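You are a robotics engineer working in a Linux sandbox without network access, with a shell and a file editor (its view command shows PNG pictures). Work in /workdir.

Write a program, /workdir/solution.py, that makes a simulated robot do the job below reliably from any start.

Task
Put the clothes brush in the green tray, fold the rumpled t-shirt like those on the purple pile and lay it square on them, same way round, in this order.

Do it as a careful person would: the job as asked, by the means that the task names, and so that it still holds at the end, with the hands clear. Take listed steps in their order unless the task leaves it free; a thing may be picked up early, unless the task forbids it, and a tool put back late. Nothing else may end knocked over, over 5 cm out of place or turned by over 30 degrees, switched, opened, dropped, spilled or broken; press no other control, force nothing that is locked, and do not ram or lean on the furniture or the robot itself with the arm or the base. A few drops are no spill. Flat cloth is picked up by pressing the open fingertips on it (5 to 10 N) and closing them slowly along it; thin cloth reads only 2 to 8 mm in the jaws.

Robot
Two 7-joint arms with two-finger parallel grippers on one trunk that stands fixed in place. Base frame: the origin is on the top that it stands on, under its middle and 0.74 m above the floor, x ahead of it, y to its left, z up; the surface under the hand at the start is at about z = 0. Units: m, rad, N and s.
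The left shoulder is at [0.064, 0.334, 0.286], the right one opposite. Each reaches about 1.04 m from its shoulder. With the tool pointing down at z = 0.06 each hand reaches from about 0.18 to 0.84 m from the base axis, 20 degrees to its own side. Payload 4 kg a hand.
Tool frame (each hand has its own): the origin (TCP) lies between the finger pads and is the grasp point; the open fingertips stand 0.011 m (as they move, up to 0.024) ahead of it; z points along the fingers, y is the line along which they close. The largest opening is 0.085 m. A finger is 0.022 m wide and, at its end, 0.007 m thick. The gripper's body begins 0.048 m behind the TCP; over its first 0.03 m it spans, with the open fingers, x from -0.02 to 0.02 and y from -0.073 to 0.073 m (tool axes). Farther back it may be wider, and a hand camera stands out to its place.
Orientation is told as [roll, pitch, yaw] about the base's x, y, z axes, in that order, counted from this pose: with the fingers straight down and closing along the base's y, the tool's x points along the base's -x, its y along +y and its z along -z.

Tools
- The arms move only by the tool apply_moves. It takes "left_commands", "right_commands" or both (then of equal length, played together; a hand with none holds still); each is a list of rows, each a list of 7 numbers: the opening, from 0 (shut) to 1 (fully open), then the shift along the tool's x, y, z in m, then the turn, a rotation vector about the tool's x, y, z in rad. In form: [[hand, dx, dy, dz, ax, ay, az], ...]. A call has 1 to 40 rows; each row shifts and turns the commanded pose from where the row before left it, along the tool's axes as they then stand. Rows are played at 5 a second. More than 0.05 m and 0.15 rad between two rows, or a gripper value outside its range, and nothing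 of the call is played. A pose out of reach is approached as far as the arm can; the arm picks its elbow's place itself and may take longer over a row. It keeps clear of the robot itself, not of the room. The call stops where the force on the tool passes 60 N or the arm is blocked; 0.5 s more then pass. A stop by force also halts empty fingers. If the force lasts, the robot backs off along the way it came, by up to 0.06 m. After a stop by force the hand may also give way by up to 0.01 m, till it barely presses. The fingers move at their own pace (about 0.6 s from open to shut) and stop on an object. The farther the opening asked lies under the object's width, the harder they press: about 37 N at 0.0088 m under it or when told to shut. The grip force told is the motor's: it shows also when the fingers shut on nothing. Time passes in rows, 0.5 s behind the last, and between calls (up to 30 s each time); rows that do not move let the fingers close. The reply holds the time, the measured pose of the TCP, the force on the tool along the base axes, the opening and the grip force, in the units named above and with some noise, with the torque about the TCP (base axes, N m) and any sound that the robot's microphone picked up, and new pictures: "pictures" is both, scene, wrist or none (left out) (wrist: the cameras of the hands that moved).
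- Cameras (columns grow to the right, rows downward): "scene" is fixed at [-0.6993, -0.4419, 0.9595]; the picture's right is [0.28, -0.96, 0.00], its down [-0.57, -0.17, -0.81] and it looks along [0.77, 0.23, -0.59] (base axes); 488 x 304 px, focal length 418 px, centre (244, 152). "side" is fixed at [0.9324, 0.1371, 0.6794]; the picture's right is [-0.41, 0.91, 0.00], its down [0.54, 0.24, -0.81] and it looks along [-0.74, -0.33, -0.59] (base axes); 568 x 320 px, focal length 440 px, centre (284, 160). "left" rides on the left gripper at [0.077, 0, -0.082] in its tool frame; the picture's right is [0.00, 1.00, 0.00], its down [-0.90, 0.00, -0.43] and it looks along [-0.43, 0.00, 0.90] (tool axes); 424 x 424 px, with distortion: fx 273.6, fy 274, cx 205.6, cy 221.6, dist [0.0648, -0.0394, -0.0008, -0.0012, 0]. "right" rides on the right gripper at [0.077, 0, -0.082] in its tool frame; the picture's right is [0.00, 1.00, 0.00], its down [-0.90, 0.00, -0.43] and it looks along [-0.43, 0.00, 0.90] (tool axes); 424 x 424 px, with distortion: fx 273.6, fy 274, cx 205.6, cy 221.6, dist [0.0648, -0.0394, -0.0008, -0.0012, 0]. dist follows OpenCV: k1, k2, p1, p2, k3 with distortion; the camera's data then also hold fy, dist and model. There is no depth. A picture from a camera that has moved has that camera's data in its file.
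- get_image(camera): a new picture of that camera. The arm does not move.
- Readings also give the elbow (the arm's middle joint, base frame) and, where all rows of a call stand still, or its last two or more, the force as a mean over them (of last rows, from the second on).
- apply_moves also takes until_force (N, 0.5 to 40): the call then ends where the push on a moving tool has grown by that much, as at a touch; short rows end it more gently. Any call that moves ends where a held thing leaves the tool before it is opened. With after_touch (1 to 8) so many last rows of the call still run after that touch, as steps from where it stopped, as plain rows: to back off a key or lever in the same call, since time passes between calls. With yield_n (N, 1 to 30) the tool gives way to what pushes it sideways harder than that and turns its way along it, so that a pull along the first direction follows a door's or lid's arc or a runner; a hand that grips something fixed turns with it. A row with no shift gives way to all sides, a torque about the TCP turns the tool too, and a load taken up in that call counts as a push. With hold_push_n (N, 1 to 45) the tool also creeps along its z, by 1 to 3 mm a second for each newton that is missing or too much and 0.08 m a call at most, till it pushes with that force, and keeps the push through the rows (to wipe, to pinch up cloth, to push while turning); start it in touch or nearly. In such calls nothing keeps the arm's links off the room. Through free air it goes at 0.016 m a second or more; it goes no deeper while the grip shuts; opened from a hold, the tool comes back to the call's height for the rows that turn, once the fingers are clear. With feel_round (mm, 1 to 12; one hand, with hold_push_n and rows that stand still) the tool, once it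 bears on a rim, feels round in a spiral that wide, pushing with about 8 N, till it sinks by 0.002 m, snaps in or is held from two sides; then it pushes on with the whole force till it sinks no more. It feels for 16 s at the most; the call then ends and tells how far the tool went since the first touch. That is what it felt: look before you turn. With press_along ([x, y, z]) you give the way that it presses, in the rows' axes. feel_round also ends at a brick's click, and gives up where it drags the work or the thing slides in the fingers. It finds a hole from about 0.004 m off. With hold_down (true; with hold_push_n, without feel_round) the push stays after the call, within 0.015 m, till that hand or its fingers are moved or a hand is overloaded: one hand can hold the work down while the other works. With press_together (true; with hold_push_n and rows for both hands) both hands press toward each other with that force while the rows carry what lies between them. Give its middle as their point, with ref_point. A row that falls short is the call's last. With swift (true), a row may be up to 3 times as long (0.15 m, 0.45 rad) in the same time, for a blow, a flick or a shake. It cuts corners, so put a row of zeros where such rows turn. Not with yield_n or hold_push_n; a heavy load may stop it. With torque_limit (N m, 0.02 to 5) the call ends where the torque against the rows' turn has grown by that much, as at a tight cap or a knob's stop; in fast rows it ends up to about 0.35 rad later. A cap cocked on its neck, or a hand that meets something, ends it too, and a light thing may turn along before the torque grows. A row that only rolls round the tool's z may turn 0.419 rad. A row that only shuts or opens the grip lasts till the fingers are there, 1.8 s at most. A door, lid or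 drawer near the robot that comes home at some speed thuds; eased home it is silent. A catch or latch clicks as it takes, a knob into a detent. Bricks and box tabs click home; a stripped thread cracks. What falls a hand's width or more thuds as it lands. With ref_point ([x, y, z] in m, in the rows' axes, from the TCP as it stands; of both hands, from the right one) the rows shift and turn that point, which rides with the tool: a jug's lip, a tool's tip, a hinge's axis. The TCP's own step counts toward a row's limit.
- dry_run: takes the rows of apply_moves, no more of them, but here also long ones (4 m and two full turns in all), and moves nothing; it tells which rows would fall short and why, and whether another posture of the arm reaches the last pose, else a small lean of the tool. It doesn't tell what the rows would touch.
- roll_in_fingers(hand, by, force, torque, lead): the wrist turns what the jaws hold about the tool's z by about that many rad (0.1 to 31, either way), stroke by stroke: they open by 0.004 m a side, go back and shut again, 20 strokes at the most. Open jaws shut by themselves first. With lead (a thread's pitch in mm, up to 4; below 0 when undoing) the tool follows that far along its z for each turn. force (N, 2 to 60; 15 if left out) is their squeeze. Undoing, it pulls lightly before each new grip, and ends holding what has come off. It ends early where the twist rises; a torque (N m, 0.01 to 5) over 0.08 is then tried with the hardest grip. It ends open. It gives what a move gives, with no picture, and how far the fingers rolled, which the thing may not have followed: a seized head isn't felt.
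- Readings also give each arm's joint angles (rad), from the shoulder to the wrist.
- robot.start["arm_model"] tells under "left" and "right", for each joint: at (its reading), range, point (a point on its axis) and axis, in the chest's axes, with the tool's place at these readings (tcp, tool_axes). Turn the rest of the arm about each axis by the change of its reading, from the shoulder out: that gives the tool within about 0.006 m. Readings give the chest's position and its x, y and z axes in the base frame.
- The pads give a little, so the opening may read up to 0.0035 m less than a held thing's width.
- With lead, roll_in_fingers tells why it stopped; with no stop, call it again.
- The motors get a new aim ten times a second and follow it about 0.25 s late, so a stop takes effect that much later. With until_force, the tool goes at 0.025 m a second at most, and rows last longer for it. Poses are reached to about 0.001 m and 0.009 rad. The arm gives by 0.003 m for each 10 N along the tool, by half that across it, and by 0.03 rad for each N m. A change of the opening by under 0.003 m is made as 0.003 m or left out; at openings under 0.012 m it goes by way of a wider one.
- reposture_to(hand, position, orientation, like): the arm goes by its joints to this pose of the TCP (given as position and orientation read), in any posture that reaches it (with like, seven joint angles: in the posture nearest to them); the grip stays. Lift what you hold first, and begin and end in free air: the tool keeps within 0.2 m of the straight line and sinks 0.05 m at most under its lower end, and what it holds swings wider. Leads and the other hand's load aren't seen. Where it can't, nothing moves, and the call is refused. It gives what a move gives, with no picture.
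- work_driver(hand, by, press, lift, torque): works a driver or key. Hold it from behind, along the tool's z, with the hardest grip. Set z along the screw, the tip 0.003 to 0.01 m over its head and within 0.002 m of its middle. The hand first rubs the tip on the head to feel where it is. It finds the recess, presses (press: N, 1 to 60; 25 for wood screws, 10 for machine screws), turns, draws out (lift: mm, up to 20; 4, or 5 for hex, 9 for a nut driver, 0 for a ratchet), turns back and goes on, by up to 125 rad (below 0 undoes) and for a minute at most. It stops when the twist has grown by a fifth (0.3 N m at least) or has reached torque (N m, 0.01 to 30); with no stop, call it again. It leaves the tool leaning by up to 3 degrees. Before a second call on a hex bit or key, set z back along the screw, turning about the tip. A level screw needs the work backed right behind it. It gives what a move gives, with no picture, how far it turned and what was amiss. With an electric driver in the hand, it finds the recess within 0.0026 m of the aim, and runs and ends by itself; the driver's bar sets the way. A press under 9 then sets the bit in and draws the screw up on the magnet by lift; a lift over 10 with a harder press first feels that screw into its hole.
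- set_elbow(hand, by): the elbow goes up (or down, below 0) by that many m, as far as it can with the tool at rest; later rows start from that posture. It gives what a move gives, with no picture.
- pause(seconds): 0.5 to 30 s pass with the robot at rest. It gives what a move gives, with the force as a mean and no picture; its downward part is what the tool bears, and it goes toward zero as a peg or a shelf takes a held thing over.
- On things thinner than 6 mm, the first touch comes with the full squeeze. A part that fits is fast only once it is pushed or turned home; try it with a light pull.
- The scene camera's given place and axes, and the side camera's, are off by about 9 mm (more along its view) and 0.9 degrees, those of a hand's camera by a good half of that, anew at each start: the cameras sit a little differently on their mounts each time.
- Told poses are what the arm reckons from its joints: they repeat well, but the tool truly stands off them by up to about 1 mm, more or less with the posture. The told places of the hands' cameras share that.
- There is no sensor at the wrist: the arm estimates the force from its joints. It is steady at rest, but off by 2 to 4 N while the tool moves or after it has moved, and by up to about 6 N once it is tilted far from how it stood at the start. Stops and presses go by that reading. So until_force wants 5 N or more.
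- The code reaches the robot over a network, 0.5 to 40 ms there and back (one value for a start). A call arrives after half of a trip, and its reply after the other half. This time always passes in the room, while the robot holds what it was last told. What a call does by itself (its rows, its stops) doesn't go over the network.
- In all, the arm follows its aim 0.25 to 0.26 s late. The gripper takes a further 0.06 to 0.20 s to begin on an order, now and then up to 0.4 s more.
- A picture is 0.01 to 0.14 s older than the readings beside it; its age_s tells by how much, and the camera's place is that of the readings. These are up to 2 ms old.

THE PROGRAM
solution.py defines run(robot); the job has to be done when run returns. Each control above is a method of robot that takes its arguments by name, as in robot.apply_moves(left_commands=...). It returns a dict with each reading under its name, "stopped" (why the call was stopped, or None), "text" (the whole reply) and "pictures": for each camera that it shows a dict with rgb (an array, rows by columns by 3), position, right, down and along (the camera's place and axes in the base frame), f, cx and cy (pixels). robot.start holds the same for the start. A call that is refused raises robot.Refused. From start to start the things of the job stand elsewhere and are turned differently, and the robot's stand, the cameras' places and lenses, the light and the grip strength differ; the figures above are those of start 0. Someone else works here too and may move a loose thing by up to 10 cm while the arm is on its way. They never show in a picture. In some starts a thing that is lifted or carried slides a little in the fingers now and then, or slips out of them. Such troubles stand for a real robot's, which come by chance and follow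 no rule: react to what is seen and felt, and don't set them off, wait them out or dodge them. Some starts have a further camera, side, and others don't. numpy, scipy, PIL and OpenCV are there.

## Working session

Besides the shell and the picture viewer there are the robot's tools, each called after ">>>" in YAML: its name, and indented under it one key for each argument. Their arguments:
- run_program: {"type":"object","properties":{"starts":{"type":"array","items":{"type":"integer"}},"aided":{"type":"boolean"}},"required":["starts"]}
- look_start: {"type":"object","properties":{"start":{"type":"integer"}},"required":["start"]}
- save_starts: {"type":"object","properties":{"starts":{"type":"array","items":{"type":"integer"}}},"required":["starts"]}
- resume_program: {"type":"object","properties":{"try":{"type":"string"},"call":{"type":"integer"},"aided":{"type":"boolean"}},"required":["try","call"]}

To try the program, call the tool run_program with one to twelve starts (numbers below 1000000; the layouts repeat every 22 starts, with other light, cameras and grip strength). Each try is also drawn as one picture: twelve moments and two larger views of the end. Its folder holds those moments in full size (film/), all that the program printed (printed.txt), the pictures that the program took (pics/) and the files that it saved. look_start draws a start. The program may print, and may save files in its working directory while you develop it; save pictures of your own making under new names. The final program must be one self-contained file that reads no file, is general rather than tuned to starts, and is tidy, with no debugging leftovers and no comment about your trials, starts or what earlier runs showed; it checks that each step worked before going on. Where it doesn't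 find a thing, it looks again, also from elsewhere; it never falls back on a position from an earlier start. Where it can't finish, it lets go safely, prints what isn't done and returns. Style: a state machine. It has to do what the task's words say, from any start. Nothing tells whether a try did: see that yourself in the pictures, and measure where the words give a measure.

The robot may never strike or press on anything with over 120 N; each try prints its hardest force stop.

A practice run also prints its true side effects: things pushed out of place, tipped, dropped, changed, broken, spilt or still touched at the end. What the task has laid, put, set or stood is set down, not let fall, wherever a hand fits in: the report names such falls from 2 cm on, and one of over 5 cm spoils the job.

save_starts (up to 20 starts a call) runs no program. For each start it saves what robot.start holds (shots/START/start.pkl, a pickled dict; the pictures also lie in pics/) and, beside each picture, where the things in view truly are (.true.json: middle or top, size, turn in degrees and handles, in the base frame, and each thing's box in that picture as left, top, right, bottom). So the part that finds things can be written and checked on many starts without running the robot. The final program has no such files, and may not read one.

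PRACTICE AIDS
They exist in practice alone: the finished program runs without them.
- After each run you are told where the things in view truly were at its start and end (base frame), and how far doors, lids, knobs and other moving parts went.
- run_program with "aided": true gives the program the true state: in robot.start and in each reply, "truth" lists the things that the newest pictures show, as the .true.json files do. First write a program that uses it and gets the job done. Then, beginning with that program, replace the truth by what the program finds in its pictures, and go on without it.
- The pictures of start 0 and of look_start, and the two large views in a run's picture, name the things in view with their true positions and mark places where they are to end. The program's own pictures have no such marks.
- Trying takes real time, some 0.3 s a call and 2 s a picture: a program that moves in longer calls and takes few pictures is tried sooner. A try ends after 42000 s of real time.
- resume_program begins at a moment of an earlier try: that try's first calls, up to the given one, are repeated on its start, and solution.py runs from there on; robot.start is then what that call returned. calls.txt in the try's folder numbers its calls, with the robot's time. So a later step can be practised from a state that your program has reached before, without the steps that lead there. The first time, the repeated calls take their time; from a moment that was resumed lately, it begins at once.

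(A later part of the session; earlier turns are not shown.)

```bash
cd /workdir && cat dev/src/60_job.py
```

```text
# ----------------------------------------------------------------------------- the job

class Job:
    """The state machine. Each state is a method that does its step and returns the next state."""

    STEPS = "put the brush in the green tray", "fold the t-shirt", "lay it on the pile"
    MAX_SETBACKS, MAX_PINCHES = 20, 60

    def __init__(self, robot):
        self.site = Site()
        self.arms = Arms(robot, self.site)
        self.eyes = Eyes(robot, self.arms)
        self.to_do = list(self.STEPS)
        self.fallback = self.survey
        self.surveys = self.setbacks = self.pinches = 0
        self.brush = self.brush_hand = self.brush_tilt = None
        self.expected = None  # points where the shirt should be
        self.held_at = []  # where the hands last let go of it
        self.cloth = self.lie = self.strip = self.strategy = self.pile_print = None
        self.hangs, self.first_side, self.shallow_pinches, self.over_pile = [], 0, 0, False

    def run(self):
        state = self.survey
        while state and self.setbacks <= self.MAX_SETBACKS and self.pinches <= self.MAX_PINCHES:
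            try:
                state = state()
            except Setback as setback:
                print(f"{state.__name__}: {setback}")
                self.setbacks += 1
                self.let_go()
                state = self.fallback
        self.let_go()
        try:
            self.arms.travel({})
        except Setback as setback:
            print(f"The arms stay where they are: {setback}")
        print("Not done: " + "; ".join(self.to_do) if self.to_do else "Done.")

    # ------------------------------------------------------------------------- finding things

    def survey(self):
        """Look all round, and find the table and the things on it."""
        self.fallback = self.survey
        views = self.eyes.survey((0.3, 0.37, 0.25)[self.surveys % 3])
        self.surveys += 1
        self.site.chart(views)
        within = self.site.within()
        pile, tray = pick_out_pile(views, within), find_tray(views, within)
        if pile is None or tray is None:
            raise Setback("the pile or the tray was not found")
        self.site.arrange(pile, tray)
        shirt, _ = self.shirt_in(views)
        self.expected, self.strategy = GRID[self.site.room > 0 if shirt is None else shirt], None
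        if len(self.to_do) < 3:
            return self.inspect
        self.brush = (find_brush(views, pile.mask(0.06), PILE_HEIGHT + BRUSH_HEIGHT)
                      or find_brush(views, self.site.within(-0.01), BRUSH_HEIGHT))
        if self.brush is None:
            raise Setback("the brush was not found")
        return self.take_brush

    def follow_moves(self, view):
        """Note it if this view shows the pile or the tray in a new place."""
        pile, tray = self.site.pile, self.site.tray
        labels = view.from_above(PILE_HEIGHT)
        if np.mean(labels[pile.mask(-0.015)] == TABLE) > 0.15 and np.mean(labels[pile.mask(0.03)] == UNSEEN) < 0.2:
            moved, misfit = find_pile([view], pile.centre)
            pile = moved if misfit < 0.009 else pile
        tray = find_tray([view], self.site.within()) or tray
        if abs(pile.centre - self.site.pile.centre) + abs(tray.centre - self.site.tray.centre) > 0.012:
            self.site.arrange(pile, tray)
            self.strategy = None

    def shirt_in(self, views):
        """The shirt's silhouette in these views (or None), and the labels that it was cut from."""
        labels = np.zeros(GRID.shape, np.uint8)
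        for view in views:
            seen = np.where(view.shadow(self.site.pile, PILE_HEIGHT), UNSEEN, view.from_above(0.004))
            labels = np.where(labels == UNSEEN, seen, labels)
        found = patches(solid((labels == PURPLE) & self.site.within(0.012)), 0.012)
        return (found[0] if found else None), labels

    def see_shirt(self):
        """Look until the whole shirt has been seen."""
        views, wanted = [], self.expected
        never_seen = self.site.room < 0.012
        for _ in range(3):
            views.append(self.eyes.look(wanted, unlike=views))
            self.follow_moves(views[-1])
            shirt, labels = self.shirt_in(views)
            blind = (labels == UNSEEN) & ~never_seen & (True if shirt is None else outside(shirt) < 0.012)
            if area(blind) < 2e-4:
                break
            wanted = GRID[blind]
        if shirt is None:
            self.fallback, self.over_pile = self.take_off if self.over_pile else self.survey, False
            raise Setback("the shirt was not found")
        self.over_pile = False
        self.cloth = Cloth(shirt, (outside(shirt) < -0.012) & np.isin(labels, (TABLE, ELSE)), labels == UNSEEN)
        self.expected = self.cloth.points
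        return self.cloth

    def check_beneath(self, hand, mask, kinds, height, around):
        """Before going down: make sure that a thing is still where it was, and nothing else has come."""
        labels = self.eyes.view(hand).from_above(height)
        near, distance = (np.abs(GRID - around) < 0.09) & (labels != UNSEEN), outside(mask)
        inside, beside = near & (distance < -0.008), near & (distance > 0.02) & (self.site.room > 0.03)
        if np.isin(labels[inside], (TABLE, FLOOR)).sum() > 0.4 * inside.sum() + 10 \
                or np.isin(labels[beside], kinds).sum() > 0.25 * beside.sum() + 20:
            raise Setback("something has been moved")

    # ------------------------------------------------------------------------- the brush

    def see_brush(self):
        """The brush from close by, and the height of its back."""
        views = []
        for height in (0.46, 0.66):
            views.insert(0, self.eyes.look(self.brush.corners(0.03 * height / 0.2), height, unlike=views))
            self.follow_moves(views[0])
            for top in (PILE_HEIGHT + BRUSH_HEIGHT, BRUSH_HEIGHT):
                within = self.site.within(-0.01) if top == BRUSH_HEIGHT else self.site.pile.mask(0.1)
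                brush = find_brush(views, within, top)
                if brush and (top == BRUSH_HEIGHT or at(self.site.pile.mask(), brush.centre)):
                    self.brush = brush
                    return brush, top
        self.fallback = self.survey
        raise Setback("the brush was not found")

    def brush_in_tray(self):
        return at(self.site.tray.mask(-0.002), self.brush.corners(-0.004)).all()

    def take_brush(self):
        self.fallback = self.take_brush
        brush, top = self.see_brush()
        if self.brush_in_tray():
            return self.check_brush
        height = top - 0.009
        hand, self.brush_tilt, axes = plan_brush(self.site, brush, height)
        self.brush_hand = hand
        self.arms.travel({hand: (xyz(brush.centre, height + 0.1), axes)}, 0.072)
        seen = self.eyes.view(hand).from_above(top)
        if np.isin(seen[brush.mask(-0.004) & (seen != UNSEEN)], WOODEN).mean() < 0.75:
            raise Setback("the brush has been moved")
        self.arms.follow(self.arms.straight({hand: [0, 0, -0.06]}, 0.03))
        self.arms.play(self.arms.straight({hand: [0, 0, -0.04]}, 0.02), until_force=8)
        self.arms.set_fingers([hand], 0.022)
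        self.arms.follow(self.arms.straight({hand: [0, 0, 0.24 - height]}))
        if not 0.028 < self.arms.width(hand) < 0.052:
            raise Setback("the brush is not in the fingers")
        return self.place_brush

    def place_brush(self):
        hand = self.brush_hand
        for _ in range(3):
            tray = self.site.tray
            cost, axes = plan_into_tray(self.site, hand, self.brush_tilt)
            if cost >= UNFIT:
                raise Setback("the tray is out of reach")
            self.arms.travel({hand: (xyz(tray.centre, 0.24), axes)})
            self.brush = replace(self.brush, centre=tray.centre)
            self.arms.follow(self.arms.straight({hand: [0, 0, -0.1]}))
            labels = self.eyes.view(hand).from_above(TRAY_HEIGHT / 2)
            if area((labels == GREEN) & ~tray.mask(0.018) & tray.mask(0.15)) < 5e-4 \
                    and area((labels == TABLE) & tray.mask(-0.018)) < 5e-4:
                break
            self.arms.rise([hand], 0.24)
            self.follow_moves(self.eyes.look(tray.corners(0.1)))
        else:
            raise Setback("the tray was not found under the brush")
        self.arms.follow(self.arms.straight({hand: [0, 0, -0.08]}, 0.025))
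        self.arms.play(self.arms.straight({hand: [0, 0, -0.038]}, 0.02), until_force=5)
        self.arms.set_fingers([hand], 0.062)
        self.arms.rise([hand])
        return self.check_brush

    def check_brush(self):
        self.see_brush()
        if not self.brush_in_tray():
            raise Setback("the brush is not in the tray")
        return self.inspect

    # ------------------------------------------------------------------------- handling cloth

    def pinch(self, plan, thick=False, opening=0.04):
        """Go to a plan's first points, press the fingertips on the cloth there, and close them."""
        if plan.cost >= UNFIT:
            raise Setback("the shirt cannot be reached for this step")
        arms, low = self.arms, plan.part(1)
        self.pinches += 1
        arms.travel(plan.part(0), opening)
        for hand, (position, _) in low.items():
            if position[2] < PILE_HEIGHT:
                self.check_beneath(hand, self.cloth.mask, (PURPLE, GREEN), 0.015 if thick else 0.005, flat(position))
        last = 0.04 if thick else 0.03
        arms.trace({hand: ([position + [0, 0, last]], [axes]) for hand, (position, axes) in low.items()}, 0.035)
        if thick:
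            arms.play(arms.straight(dict.fromkeys(low, [0, 0, -last]), rows=2), until_force=8)
        else:
            arms.follow({hand: (position + np.outer([0.016, 0.007, 0], [0, 0, 1]), [axes] * 3)
                         for hand, (position, axes) in low.items()})
        arms.follow(arms.straight(dict.fromkeys(low, [0, 0, 0.002]), rows=5),
                    dict.fromkeys(low, np.linspace(opening, 0, 6)[1:]))
        self.check_grip(low)

    def check_grip(self, hands):
        if not all(self.arms.holds(hand) for hand in hands):
            raise Setback("the cloth is not in the fingers")

    def carry(self, paths, step):
        self.arms.trace(paths, step)
        self.check_grip(paths)

    def release(self, plan, sweep=SWEEP):
        """Let go, stroke the pinched pleat out forwards, and take the hands away."""
        arms, hands = self.arms, list(plan.paths)
        self.held_at = [flat(arms.pose[hand][0]) for hand in hands]
        arms.set_fingers(hands, 0.024)
        if sweep:
            arms.follow(arms.straight(dict.fromkeys(hands, xyz(sweep * plan.heading, 0.004)), rows=2))
        arms.trace({hand: ([arms.pose[hand][0] + [0, 0, 0.04], positions[-1]], axes[-2:])
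                    for hand, (positions, axes) in plan.paths.items()}, 0.045)

    def lay(self, plan, thick=False, stretch=0.0):
        """Hang the shirt up and lay it out; two hands first pull it taut, by `stretch` at most."""
        arms, top = self.arms, LIFT_ROWS + 1
        self.pinch(plan, thick)
        self.expected = plan.lands
        if len(plan.paths) == 2:
            slack = (0.02 + stretch / 2) * np.clip((np.arange(len(plan.paths["left"][0])) - 1) / LIFT_ROWS, 0, 1)
            self.carry(plan.widened(-slack).part(slice(2, top + 1)), 0.07)
            line = flat(plan.paths["left"][0][top] - plan.paths["right"][0][top])
            pull = xyz(unit(line) * (0.02 + stretch) / 2, 0)
            arms.play(arms.straight({"left": pull, "right": -pull}, 0.01), until_force=5)
            self.check_grip(HANDS)
            plan = plan.widened(abs(flat(arms.pose["left"][0] - arms.pose["right"][0])) - abs(line) - 0.008)
        else:
            self.carry(plan.part(slice(2, top + 1)), 0.08)
        self.carry(plan.part(slice(top, -1)), 0.055)
        self.release(plan)

    def let_go(self):
        """Set down what the hands hold on a free part of the table, open them and lift them clear."""
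        arms = self.arms
        for attempt in (self.carry_aside, self.set_down, lambda: arms.set_fingers(HANDS, 0.06),
                        lambda: arms.rise(HANDS, 0.2)):
            try:
                attempt()
            except Setback as setback:
                print(f"letting go: {setback}")

    def carry_aside(self):
        """If a hand is up with a load, take it to where the table is free."""
        arms = self.arms
        loaded = [hand for hand in HANDS if arms.holds(hand) and arms.pose[hand][0][2] > 0.095]
        if not loaded:
            return
        hand = min(loaded, key=lambda hand: abs(abs(flat(arms.pose[hand][0]) - BASE[hand]) - 0.45))
        arms.set_fingers([OTHER[hand]], 0.06)
        position, axes = arms.pose[hand]
        cost = self.site.ease[hand] + ramp(self.site.room, 0.2, 0.1) + np.abs(GRID - flat(position))
        place = GRID.ravel()[cost.argmin()]
        turned = turn_about(2, np.angle((place - BASE[hand]) / (flat(position) - BASE[hand]))) @ axes
        arms.travel({hand: (xyz(place, 0.3), turned)})
        self.expected, self.held_at = Box(place, 1, 0.3, 0.3).corners(), []
        if len(self.to_do) == 3:
            self.brush = replace(self.brush, centre=place)

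    def set_down(self):
        arms = self.arms
        heights = {hand: arms.pose[hand][0][2] for hand in HANDS if arms.holds(hand)}
        if heights and min(heights.values()) > 0.04:
            arms.play(arms.straight(dict.fromkeys(heights, [0, 0, min(0.14 - min(heights.values()), 0)]), 0.03))
            arms.play(arms.straight({hand: [0, 0, 0.027 - arms.pose[hand][0][2]] for hand in heights}), until_force=6)

    # ------------------------------------------------------------------------- spreading the shirt

    def inspect(self):
        """See how the shirt lies, and choose what to do with it."""
        self.fallback = self.inspect
        self.to_do = list(self.STEPS[1:])
        cloth = self.see_shirt()
        self.lie, misfit = fit_lie(cloth.mask, creased=False)
        trunk = cloth.trunk_lie(self.lie)
        if misfit < 0.018 and cloth.is_flat(trunk):
            self.lie = trunk
            return self.fold_first if cloth.face(trunk) > 0 else self.spread
        creased, creased_misfit = fit_lie(cloth.mask, creased=True)
        if creased_misfit < 0.8 * misfit:
            self.lie, misfit = creased, creased_misfit
        if misfit < 0.016:
            return self.spread
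        return self.open_strip if len(self.held_at) == 1 else self.draw_out

    def planner(self):
        self.strategy = self.strategy or Strategy(self.site)
        return self.strategy

    def draw_out(self):
        """Lift the shirt by the corner farthest from where it was last held, and lay it out long."""
        cloth, held = self.cloth, self.held_at or [self.cloth.middle]
        far = {tip: off_segment(tip, held[0], held[-1]) for tip in cloth.tips()}
        plan = plan_draw_out(self.site, cloth.middle, [(cloth.tip_grip(tip), 30 * (max(far.values()) - far[tip]))
                                                       for tip in far])
        if plan.cost >= UNFIT:
            inner = GRID[outside(cloth.mask) < -0.012]
            ease = np.min([at(self.site.ease[hand], inner) for hand in HANDS], 0)
            plan = plan_draw_out(self.site, cloth.middle, [(Grip(inner[ease.argmin()], 1), 0)])
        self.lay(plan, thick=True)
        return self.inspect

    def open_strip(self):
        """Take a strip by both its ends, so that it unrolls."""
        tips = self.cloth.tips()
        ends = max(((a, b) for a in tips for b in tips), key=lambda pair: abs(pair[0] - pair[1]))
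        if abs(ends[0] - ends[1]) < NECK.imag:
            return self.draw_out
        plan = plan_open_strip(self.site, self.cloth, [self.cloth.tip_grip(tip) for tip in ends])
        if plan.cost >= UNFIT:
            return self.draw_out
        self.lay(plan, stretch=0.07)
        return self.inspect

    def spread(self):
        """Take the shirt by two known parts, and lay it out flat, in the end face up."""
        hang, plan = self.planner().plan_hang(self.cloth, self.lie, self.hangs[-3:])
        if plan.cost >= UNFIT:
            return self.draw_out
        self.hangs.append(hang)
        self.lay(plan, stretch=0.015)
        return self.inspect

    # ------------------------------------------------------------------------- folding

    def start_over(self, reason):
        print(f"Spreading the shirt again: {reason}")
        self.held_at = []
        return self.inspect

    def fold_first(self):
        """Hang the shirt from one side's crease, and lay it with that side beneath where it can be stacked from."""
        self.first_side, plan = self.planner().plan_first_fold(self.cloth, self.lie)
        if plan.cost >= 1.5 * HARDEST_FOLD:
            return self.spread
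        self.pinch(plan)
        self.expected = plan.lands
        self.carry(plan.part(slice(2, -6)), 0.045)
        self.carry(plan.part(slice(-6, -1)), 0.03)
        self.release(plan)
        self.lie = self.lie.carried(*([flat(plan.paths[hand][0][row]) for hand in HANDS] for row in (1, -2)))
        return self.check_first

    def check_first(self):
        self.fallback = self.check_first
        cloth = self.see_shirt()
        self.lie = cloth.trunk_lie(self.lie, self.first_side)
        if not cloth.is_flat(self.lie, self.first_side) or cloth.face(self.lie) <= 0:
            return self.start_over("the first side fold is off")
        return self.fold_second

    def fold_second(self):
        grips = self.cloth.crease_grips(self.lie, -self.first_side)
        plan = plan_second_fold(self.site, grips["foot"].point, grips["yoke"].point, -self.first_side)
        if plan.cost >= UNFIT:
            return self.start_over("the second side cannot be reached")
        self.pinch(plan)
        self.carry(plan.part(slice(2, -1)), 0.03)
        self.release(plan)
        self.shallow_pinches = 0
        return self.check_strip

    def check_strip(self):
        self.fallback = self.check_strip
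        cloth = self.see_shirt()
        self.strip, ragged = cloth.squared(1j * self.lie.turn)
        emblem = (GRID[cloth.emblem] - self.strip.centre) / self.strip.along
        if (ragged > 0.018 or abs(self.strip.width - STRIP_WIDTH) > 0.022 or abs(self.strip.length - NECK.imag) > 0.022
                or len(emblem) < 30 or abs(emblem.imag.mean()) > 0.016):
            return self.start_over("the side folds are off")
        return self.stack

    # ------------------------------------------------------------------------- stacking

    def see_pile(self):
        views = []
        for height in (0.5, 0.6):
            views.insert(0, self.eyes.look(self.site.pile.corners(0.03), height, unlike=views))
            pile, misfit = find_pile(views, self.site.pile.centre)
            self.pile_print = print_on(pile, merged(views, PILE_HEIGHT))
            if misfit < 0.007 and self.pile_print is not None:
                self.site.arrange(pile, self.site.tray)
                return
        self.fallback = self.survey
        raise Setback("the pile was not found")

    def stack(self):
        """Lift the strip by its cross fold, and lay it on the pile."""
        self.see_pile()
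        strip = self.strip
        plan = plan_stack(self.site, strip.centre + strip.along * (strip.length / 2 - CHEST), strip.along,
                          0.001 - 0.001 * self.shallow_pinches)
        if plan.cost >= UNFIT:
            return self.start_over("the folded shirt cannot be reached")
        self.pinch(plan, opening=0.052 + 0.004 * self.shallow_pinches)
        if min(map(self.arms.width, HANDS)) < 0.0042 and self.shallow_pinches < 2:
            self.shallow_pinches += 1
            self.release(plan.undone(), sweep=0)
            return self.check_strip
        self.over_pile = True
        self.carry(plan.part(slice(2, -1)), 0.035)
        self.release(plan, sweep=0)
        self.to_do = list(self.STEPS[2:])
        return self.check_stack

    def check_stack(self):
        """Nothing may stick out beyond the pile, and the print has to be where the pile's was."""
        self.fallback, pile = self.check_stack, self.site.pile
        labels = self.eyes.look(pile.corners(0.03), 0.5).from_above(PILE_HEIGHT + 0.012)
        stack = patches(solid(labels == PURPLE) | pile.mask(), 0)[0]
        emblem = print_on(pile, labels)
        if (stack & ~pile.mask(0.028)).sum() > 5 or emblem is None or abs(emblem - self.pile_print) > 0.035:
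            return self.take_off
        self.to_do = []
        return None

    def take_off(self):
        """Lift the shirt off the pile by its middle, to fold it again."""
        print("The shirt does not lie neatly on the pile.")
        self.fallback, pile = self.inspect, self.site.pile
        grips = [(Grip(pile.centre - 0.03 * pile.along, pile.along * turn, PILE_HEIGHT + 0.004), 0) for turn in (1, 1j)]
        self.over_pile, self.expected = True, GRID[self.site.room > 0.1]
        self.lay(plan_draw_out(self.site, pile.centre, grips), thick=True)
        return self.inspect


def run(robot):
    Job(robot).run()
```

```bash
cd /workdir && cat dev/src/10_geometry.py dev/src/20_arms.py
```

```text
"""Put the clothes brush in the green tray, then fold the t-shirt and lay it on its pile.

Points and directions on the table are complex numbers, x + iy in the base frame.
The job itself is the state machine `Job` at the end of this file.
"""
from dataclasses import dataclass, replace

import cv2
import numpy as np
from scipy import ndimage
from scipy.spatial.transform import Rotation, Slerp


class Setback(Exception):
    """A step did not work out; the job lets go, looks again and carries on."""


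# ----------------------------------------------------------------------------- plane geometry

CELL = 0.004
CORNER = -0.5 - 1.1j
GRID = CORNER + CELL * (np.arange(400)[:, None] + 1j * np.arange(550))


def unit(z):
    return z / np.maximum(np.abs(z), 1e-9)


def dot(a, b):
    return (np.conj(a) * b).real


def cross(a, b):
    """Positive where b points to the left of a."""
    return (np.conj(a) * b).imag


def mirror(z, point, along):
    return point + along ** 2 * np.conj(z - point)


def off_segment(z, a, b):
    share = np.clip(dot(b - a, z - a) / np.maximum(np.abs(b - a) ** 2, 1e-9), 0, 1)
    return np.abs(z - a - share * (b - a))


def ramp(value, good, bad):
    """A cost that is 0 up to `good` and passes 1 at `bad`."""
    return np.clip((value - good) / (bad - good), 0, None) ** 2


def xyz(z, height):
    return np.stack(np.broadcast_arrays(np.real(z), np.imag(z), height), -1)


def flat(position):
    return position[..., 0] + 1j * position[..., 1]


def cell(z):
    index = (np.asarray(z) - CORNER) / CELL + (0.5 + 0.5j)
    return (np.clip(index.real, 0, GRID.shape[0] - 1).astype(int),
            np.clip(index.imag, 0, GRID.shape[1] - 1).astype(int))


def at(field, z):
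    return field[cell(z)]


def between_cells(field, z):
    index = (z - CORNER) / CELL
    return ndimage.map_coordinates(field, [index.real, index.imag], order=1, mode="nearest")


def outside(mask):
    """Signed distance to the mask's edge, negative within it."""
    def depth(region):
        steps = cv2.distanceTransform(region.astype(np.uint8), cv2.DIST_L2, cv2.DIST_MASK_PRECISE)
        return np.clip(steps - 0.5, 0, 500) * CELL
    return depth(~mask) - depth(mask)


def drawn(polygon):
    """The cells whose centres lie in the polygon."""
    index = (polygon - CORNER) / CELL
    low = np.maximum(np.floor([index.real.min(), index.imag.min()]), 0).astype(int)
    high = np.maximum(np.ceil([index.real.max(), index.imag.max()]) + 1, 0).astype(int)
    window = slice(low[0], high[0]), slice(low[1], high[1])
    spokes = polygon[:, None, None] - GRID[window]
    mask = np.zeros(GRID.shape, bool)
    mask[window] = np.abs(np.angle(np.roll(spokes, -1, 0) * np.conj(spokes)).sum(0)) > np.pi
    return mask


def opened(mask, radius):
    return outside(outside(mask) < -radius) < radius


def closed(mask, radius):
    return ~opened(~mask, radius)


def area(mask):
    return mask.sum() * CELL ** 2


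def patches(mask, least):
    """The connected parts of a mask that have at least this area, largest first."""
    labels, _ = ndimage.label(mask)
    sizes = np.bincount(labels.ravel())[1:] * CELL ** 2
    return [labels == k + 1 for k in np.argsort(-sizes) if sizes[k] >= least]


def border(mask):
    contours, _ = cv2.findContours(mask.astype(np.uint8), cv2.RETR_EXTERNAL, cv2.CHAIN_APPROX_NONE)
    contour = max(contours, key=len)[:, 0]
    return GRID[contour[:, 1], contour[:, 0]]


def hull(points):
    """The convex hull, anticlockwise."""
    return points[cv2.convexHull(np.float32(xyz(points, 0)[:, :2]), returnPoints=False)[:, 0]]


def spaced(polygon, count):
    """So many points, evenly spread round a closed polygon."""
    ring = np.append(polygon, polygon[0])
    way = np.append(0, np.cumsum(np.abs(np.diff(ring))))
    return np.interp(np.arange(count) * way[-1] / count, way, ring)


@dataclass
class Box:
    """A rectangle on the table; `along` is the unit direction of its length."""
    centre: complex
    along: complex
    length: float
    width: float

    @classmethod
    def around(cls, mask):
        centre, size, degrees = cv2.minAreaRect(np.float32(xyz(GRID[mask], 0)[:, :2]))
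        along = np.exp(1j * np.radians(degrees + (0 if size[0] > size[1] else 90)))
        return cls(complex(*centre), along, max(size) + CELL / 2, min(size) + CELL / 2)

    def corners(self, margin=0.0):
        ends, sides = np.array([1, 1, -1, -1]), np.array([-1j, 1j, 1j, -1j])
        return self.centre + self.along * (ends * (self.length / 2 + margin) + sides * (self.width / 2 + margin))

    def mask(self, margin=0.0):
        return drawn(self.corners(margin))


def minimise(cost, guesses, spread, keep=6, rounds=16, trials=48):
    """Refine the best guesses (rows of parameters) by a shrinking random search."""
    rng = np.random.default_rng(0)
    best = guesses[np.argsort(cost(guesses))[:keep]]
    for scale in np.geomspace(1, 0.06, rounds):
        steps = rng.normal(size=(len(best), trials, len(spread))) * scale * np.asarray(spread)
        steps[:, 0] = 0
        tried = best[:, None] + steps
        costs = cost(tried.reshape(-1, len(spread))).reshape(len(best), trials)
        best = tried[np.arange(len(best)), costs.argmin(1)]
    costs = costs.min(1)
    return best[costs.argmin()], costs.min()


# ----------------------------------------------------------------------------- the arms

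HANDS = ("left", "right")
OTHER = {"left": "right", "right": "left"}
SIDE = {"left": 1, "right": -1}
BASE = {"left": 0.06 + 0.33j, "right": 0.06 - 0.33j}
JOINT_SIGNS = {"left": np.array([-1, 1, 1, 1, 1, 1, 1]), "right": np.array([1, 1, -1, 1, -1, 1, -1])}
SHOULDER_HEIGHT, UPPER_ARM, FOREARM, WRIST_TO_TCP = 0.2857, 0.4208, 0.3143, 0.3095
FULL_OPENING, FINGER_WIDTH = 0.085, 0.022
CAMERA_IN_TOOL = np.array([0.077, 0, -0.082])
CAMERA_PITCH = 0.446
HALF_TURN = np.diag([-1.0, -1, 1])
POINTING_DOWN = np.diag([-1.0, 1, -1])
# Balls that cover the wrist, the gripper and its camera (tool frame), and the mast: x, y, z, radius.
HAND_BALLS = np.array([[0, 0, -0.24, 0.048], [0, 0, -0.17, 0.045], [-0.01, 0, -0.11, 0.046],
                       [0.055, 0.022, -0.155, 0.025], [0.055, -0.022, -0.155, 0.025], [0.08, 0, -0.095, 0.027],
                       [0, 0.04, -0.06, 0.03], [0, -0.04, -0.06, 0.03],
                       [0, 0.025, 0.005, 0.014], [0, -0.025, 0.005, 0.014]])
FINGER_BALLS = 2  # the last ones
MAST_BALLS = np.linspace([0, 0, 0.02, 0.052], [-0.15, 0, 0.9, 0.035], 14)


def turn_about(axis, angle):
    """Rotation matrices about x (0), y (1) or z (2)."""
    matrix = np.zeros(np.shape(angle) + (3, 3))
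    i, j = (axis + 1) % 3, (axis + 2) % 3
    matrix[..., axis, axis] = 1
    matrix[..., i, i] = matrix[..., j, j] = np.cos(angle)
    matrix[..., j, i] = np.sin(angle)
    matrix[..., i, j] = -np.sin(angle)
    return matrix


def tool_axes(yaw, lean=0j):
    """Fingers down with the camera towards `yaw`, then tipped towards `lean` by its length."""
    towards = np.angle(lean)
    return (turn_about(2, towards) @ turn_about(1, -np.abs(lean)) @ turn_about(2, yaw - towards)
            @ HALF_TURN @ POINTING_DOWN)


def angles_between(axes, other_axes):
    return np.arccos(np.clip(((axes * other_axes).sum((-1, -2)) - 1) / 2, -1, 1))


def forward(hand, joints):
    """Elbow, wrist, TCP and tool axes at these joint angles."""
    q = np.moveaxis(joints, -1, 0)
    axes = turn_about(2, q[0]) @ turn_about(1, q[1])
    elbow = xyz(BASE[hand], SHOULDER_HEIGHT) + UPPER_ARM * axes[..., 2]
    axes = axes @ turn_about(2, q[2]) @ turn_about(1, q[3])
    wrist = elbow + FOREARM * axes[..., 2]
    axes = axes @ turn_about(2, q[4]) @ turn_about(1, q[5]) @ turn_about(2, q[6]) @ HALF_TURN
    return elbow, wrist, wrist + WRIST_TO_TCP * axes[..., 2], axes


def posture(hand, position, axes):
    """Joint angles for a pose with the elbow up, and their strain: over 1 is out of reach."""
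    wrist = position - WRIST_TO_TCP * axes[..., 2] - xyz(BASE[hand], SHOULDER_HEIGHT)
    reach = np.linalg.norm(wrist, axis=-1)
    swing = np.angle(flat(wrist))
    bend = np.arccos(np.clip((reach ** 2 - UPPER_ARM ** 2 - FOREARM ** 2) / (2 * UPPER_ARM * FOREARM), -1, 1))
    lift = (np.arctan2(np.abs(flat(wrist)), wrist[..., 2])
            - np.arctan2(FOREARM * np.sin(bend), UPPER_ARM + FOREARM * np.cos(bend)))
    rest = turn_about(1, -lift - bend) @ turn_about(2, -swing) @ axes @ HALF_TURN
    twist = np.arctan2(rest[..., 1, 2], rest[..., 0, 2])
    nod = np.arccos(np.clip(rest[..., 2, 2], -1, 1))
    roll = np.arctan2(rest[..., 2, 1], -rest[..., 2, 0])
    strain = (ramp(reach, 0.70, 0.729) + ramp(reach, 0.29, 0.255) + ramp(np.abs(flat(wrist)), 0.1, 0.04)
              + ramp(np.abs(swing), 1.9, 2.6) + ramp(np.abs(twist), 1.0, 2.0) + ramp(nod, 1.78, 1.98)
              + ramp(nod, 0.45, 0.15) + ramp(np.abs(roll), 2.1, 2.8) + ramp(lift, -0.15, -0.6))
    return np.stack([swing, lift, 0 * swing, bend, twist, nod, roll], -1), strain


def lean_table():
    """The outward lean of the tool that an arm needs, by distance and height in centimetres."""
    distance, height, lean = np.meshgrid(np.arange(56) / 50, np.arange(41) / 50, np.linspace(-0.9, 1.5, 41),
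                                         indexing="ij")
    _, strain = posture("left", xyz(BASE["left"] + distance, height), tool_axes(0.0, lean + 0j))
    best = lean[0, 0][(lean ** 2 + 2 * strain).argmin(-1)]
    return ndimage.gaussian_filter(best, 0.8, mode="nearest")


LEAN_TABLE = lean_table()


def easy_lean(hand, point, height):
    outward = point - BASE[hand]
    return unit(outward) * ndimage.map_coordinates(LEAN_TABLE, [np.abs(outward) * 50, height * 50], order=1,
                                                   mode="nearest")


def through(keys, steps):
    """Rows that run evenly from each key row to the next, in so many steps for each."""
    keys = np.array(keys, float)
    return np.vstack([keys[:1]] + [np.linspace(a, b, n + 1)[1:] for a, b, n in zip(keys[:-1], keys[1:], steps)])


def body(hand, joints, slack=0.0):
    """Balls that cover an arm. `slack` allows for the elbow, whose place the arm picks itself."""
    elbow, wrist, tcp, axes = forward(hand, joints)
    shoulder = xyz(BASE[hand], SHOULDER_HEIGHT) + 0 * elbow
    play = slack * np.sin(joints[..., 3] / 2)
    links = [(shoulder * [1, 1, share], 0.05) for share in (0.1, 0.4, 0.7, 1)]
    links += [(shoulder + share * (elbow - shoulder), 0.052 + share * play) for share in (0.2, 0.4, 0.6, 0.8, 1)]
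    links += [(wrist + share * (elbow - wrist), 0.05 + share * play) for share in (0.75, 0.5, 0.25, 0)]
    links += [(tcp + axes @ ball[:3], ball[3]) for ball in HAND_BALLS]
    return np.stack([np.concatenate([centre, (radius + 0 * play)[..., None]], -1) for centre, radius in links], -2)


def gap_between(balls, other_balls):
    a, b = np.float32(balls[..., :, None, :]), np.float32(other_balls[..., None, :, :])
    squares = sum((a[..., k] - b[..., k]) ** 2 for k in range(3))
    return (np.sqrt(squares) - a[..., 3] - b[..., 3]).min((-1, -2))


def parked(hand):
    """A pose above the arm's own base, off to its side."""
    outward = np.exp(1j * SIDE[hand])
    return xyz(BASE[hand] + 0.3 * outward, 0.46), tool_axes(np.angle(outward), 0.35 * outward)


class Arms:
    """Plays paths of absolute poses, and keeps the arms off each other and off the site."""

    ELBOW_SLACK = 0.04

    def __init__(self, robot, site):
        self.robot, self.site, self.reply = robot, site, robot.start
        self.pose = {hand: self.measured(hand) for hand in HANDS}
        self.opening = {hand: self.width(hand) for hand in HANDS}

    def measured(self, hand):
        axes = Rotation.from_euler("xyz", self.reply[hand + "_orientation"]).as_matrix() @ POINTING_DOWN
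        return np.array(self.reply[hand + "_position"]), axes

    def joints(self, hand):
        return np.array(self.reply[hand + "_joint angles"]) * JOINT_SIGNS[hand]

    def width(self, hand):
        return self.reply[hand + "_grip_width"]

    def holds(self, hand):
        """Whether the fingers were told to shut and have something between them."""
        return self.opening[hand] < 0.027 and self.width(hand) > self.opening[hand] + 0.001

    def play(self, paths, opening=None, **options):
        """Follow {hand: (positions, axes)} with {hand: a width, or one for each row}; tell why it stopped."""
        count = len(next(iter(paths.values()))[0])
        for first in range(0, count, 40):
            commands = {}
            for hand, (positions, axes) in paths.items():
                widths = np.broadcast_to((opening or {}).get(hand, self.opening[hand]), count)
                rows = commands[hand + "_commands"] = []
                for k in range(first, min(first + 40, count)):
                    position, frame = self.pose[hand]
                    rows.append([min(float(widths[k]) / FULL_OPENING, 1.0),
                                 *(frame.T @ (positions[k] - position)).tolist(),
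                                 *Rotation.from_matrix(frame.T @ axes[k]).as_rotvec().tolist()])
                    self.pose[hand], self.opening[hand] = (positions[k], axes[k]), widths[k]
            missed = self.send(commands, options)
            if self.reply["stopped"]:
                return self.reply["stopped"]
            if missed > 0.025:
                return "a pose was out of reach"
        return None

    def send(self, commands, options):
        """Make one call, and return how far the hands ended from their aims."""
        try:
            self.reply = self.robot.apply_moves(**commands, **options)
        except self.robot.Refused as refusal:
            self.pose = {hand: self.measured(hand) for hand in HANDS}
            raise Setback(f"a move was refused ({refusal})") from refusal
        return self.note_misses()

    def note_misses(self):
        worst = 0.0
        for hand in HANDS:
            position, axes = self.measured(hand)
            missed = np.linalg.norm(position - self.pose[hand][0])
            if missed > 0.008 or angles_between(axes, self.pose[hand][1]) > 0.04 or self.reply["stopped"]:
                self.pose[hand] = position, axes
            worst = max(worst, missed)
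        return worst

    def follow(self, paths, opening=None, **options):
        """Like play, but a stop is a setback."""
        stopped = self.play(paths, opening, **options)
        if stopped:
            raise Setback(stopped)

    def straight(self, shifts, step=0.04, rows=1):
        """Paths that shift the hands by {hand: vector} without turning them."""
        rows = int(max([rows] + [np.ceil(np.linalg.norm(shift) / step) for shift in shifts.values()]))
        return {hand: (self.pose[hand][0] + np.arange(1, rows + 1)[:, None] / rows * np.asarray(shift),
                       [self.pose[hand][1]] * rows) for hand, shift in shifts.items()}

    def set_fingers(self, hands, width):
        self.follow(self.straight(dict.fromkeys(hands, np.zeros(3))), dict.fromkeys(hands, width))

    def trace(self, paths, step, **options):
        """Run from where the hands are through {hand: (positions, axes)}, by at most `step` a row."""
        swift = step > 0.045
        paths = {hand: [np.concatenate([[now], later]) for now, later in zip(self.pose[hand], path)]
                 for hand, path in paths.items()}
        effort = np.max([np.hypot(np.linalg.norm(np.diff(positions, axis=0), axis=1) / step,
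                                  angles_between(axes[1:], axes[:-1]) / (0.25 if swift else 0.135))
                         for positions, axes in paths.values()], 0)
        effort = np.append(0, np.cumsum(effort + 1e-6))
        moments = np.linspace(0, effort[-1], int(np.ceil(effort[-1])) + 1)[1:]
        self.follow({hand: (np.stack([np.interp(moments, effort, column) for column in positions.T], -1),
                            Slerp(effort, Rotation.from_matrix(axes))(moments).as_matrix())
                     for hand, (positions, axes) in paths.items()}, swift=swift, **options)

    def rise(self, hands, height=0.16):
        """Take the hands straight up to this height."""
        shifts = {hand: [0, 0, height - self.pose[hand][0][2]] for hand in hands
                  if self.pose[hand][0][2] < height - 0.01}
        if shifts:
            self.play(self.straight(shifts))

    def travel(self, goals, opening=FULL_OPENING):
        """Go through free air to {hand: (position, axes)}; a hand without a goal parks. Empty hands open."""
        rests = {hand: posture(hand, *parked(hand))[0] for hand in HANDS}
        ends = {hand: posture(hand, *goals[hand])[0] if hand in goals else rests[hand] for hand in HANDS}
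        routes = []
        for first, second in OTHER.items():
            last = [(second, ends[second]), (first, ends[first])]
            routes += [last, [(first, rests[first])] + last, [(first, rests[first]), (second, rests[second])] + last]
        room, route = max(((self.room_on_the_way(route), route) for route in routes),
                          key=lambda entry: min(entry[0], 0.03) - 0.002 * len(entry[1]))
        if room < 0:
            raise Setback("there is no free way for the arms")
        for hand, joints in route:
            self.swing(hand, joints)
        exact = {hand: ([position], [axes]) for hand, (position, axes) in goals.items()}
        if exact:
            self.follow(exact, {hand: opening for hand in goals if not self.holds(hand)})

    def room_on_the_way(self, route):
        """The least room that the arms have if their joints move evenly, one arm at a time."""
        joints, room = {hand: self.joints(hand) for hand in HANDS}, np.inf
        for hand, end in route:
            path, joints[hand] = np.linspace(joints[hand], end, 16), end
            balls = body(hand, path)
            gaps = np.min([gap_between(balls, body(OTHER[hand], joints[OTHER[hand]])), self.site.gap(balls),
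                           forward(hand, path)[2][:, 2] - 0.07], 0)
            room = min(room, gaps[1:].min() - min(gaps[0] - 0.005, 0))
        return room

    def swing(self, hand, end):
        """Take one arm to a posture by its joints, in legs that are nearly straight."""
        start = self.joints(hand)
        if np.abs(end - start).max() < 0.05:
            return
        way = forward(hand, np.linspace(start, end, 9))[2]
        bow = np.linalg.norm(way - np.linspace(way[0], way[-1], 9), axis=1).max()
        for joints in np.linspace(start, end, int(np.sqrt(bow / 0.14)) + 2)[1:]:
            position, axes = forward(hand, joints)[2:]
            try:
                self.reply = self.robot.reposture_to(
                    hand=hand, position=position.tolist(), like=(joints * JOINT_SIGNS[hand]).tolist(),
                    orientation=Rotation.from_matrix(axes @ POINTING_DOWN.T).as_euler("xyz").tolist())
            except self.robot.Refused:
                steps = int(np.abs(joints - self.joints(hand)).sum() / 0.1) + 2
                self.follow({hand: forward(hand, np.linspace(self.joints(hand), joints, steps)[1:])[2:]}, swift=True)
                continue
            self.pose[hand] = position, axes
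            if self.note_misses() > 0.025 or self.reply["stopped"]:
                raise Setback(self.reply["stopped"] or "a posture was not reached")
```

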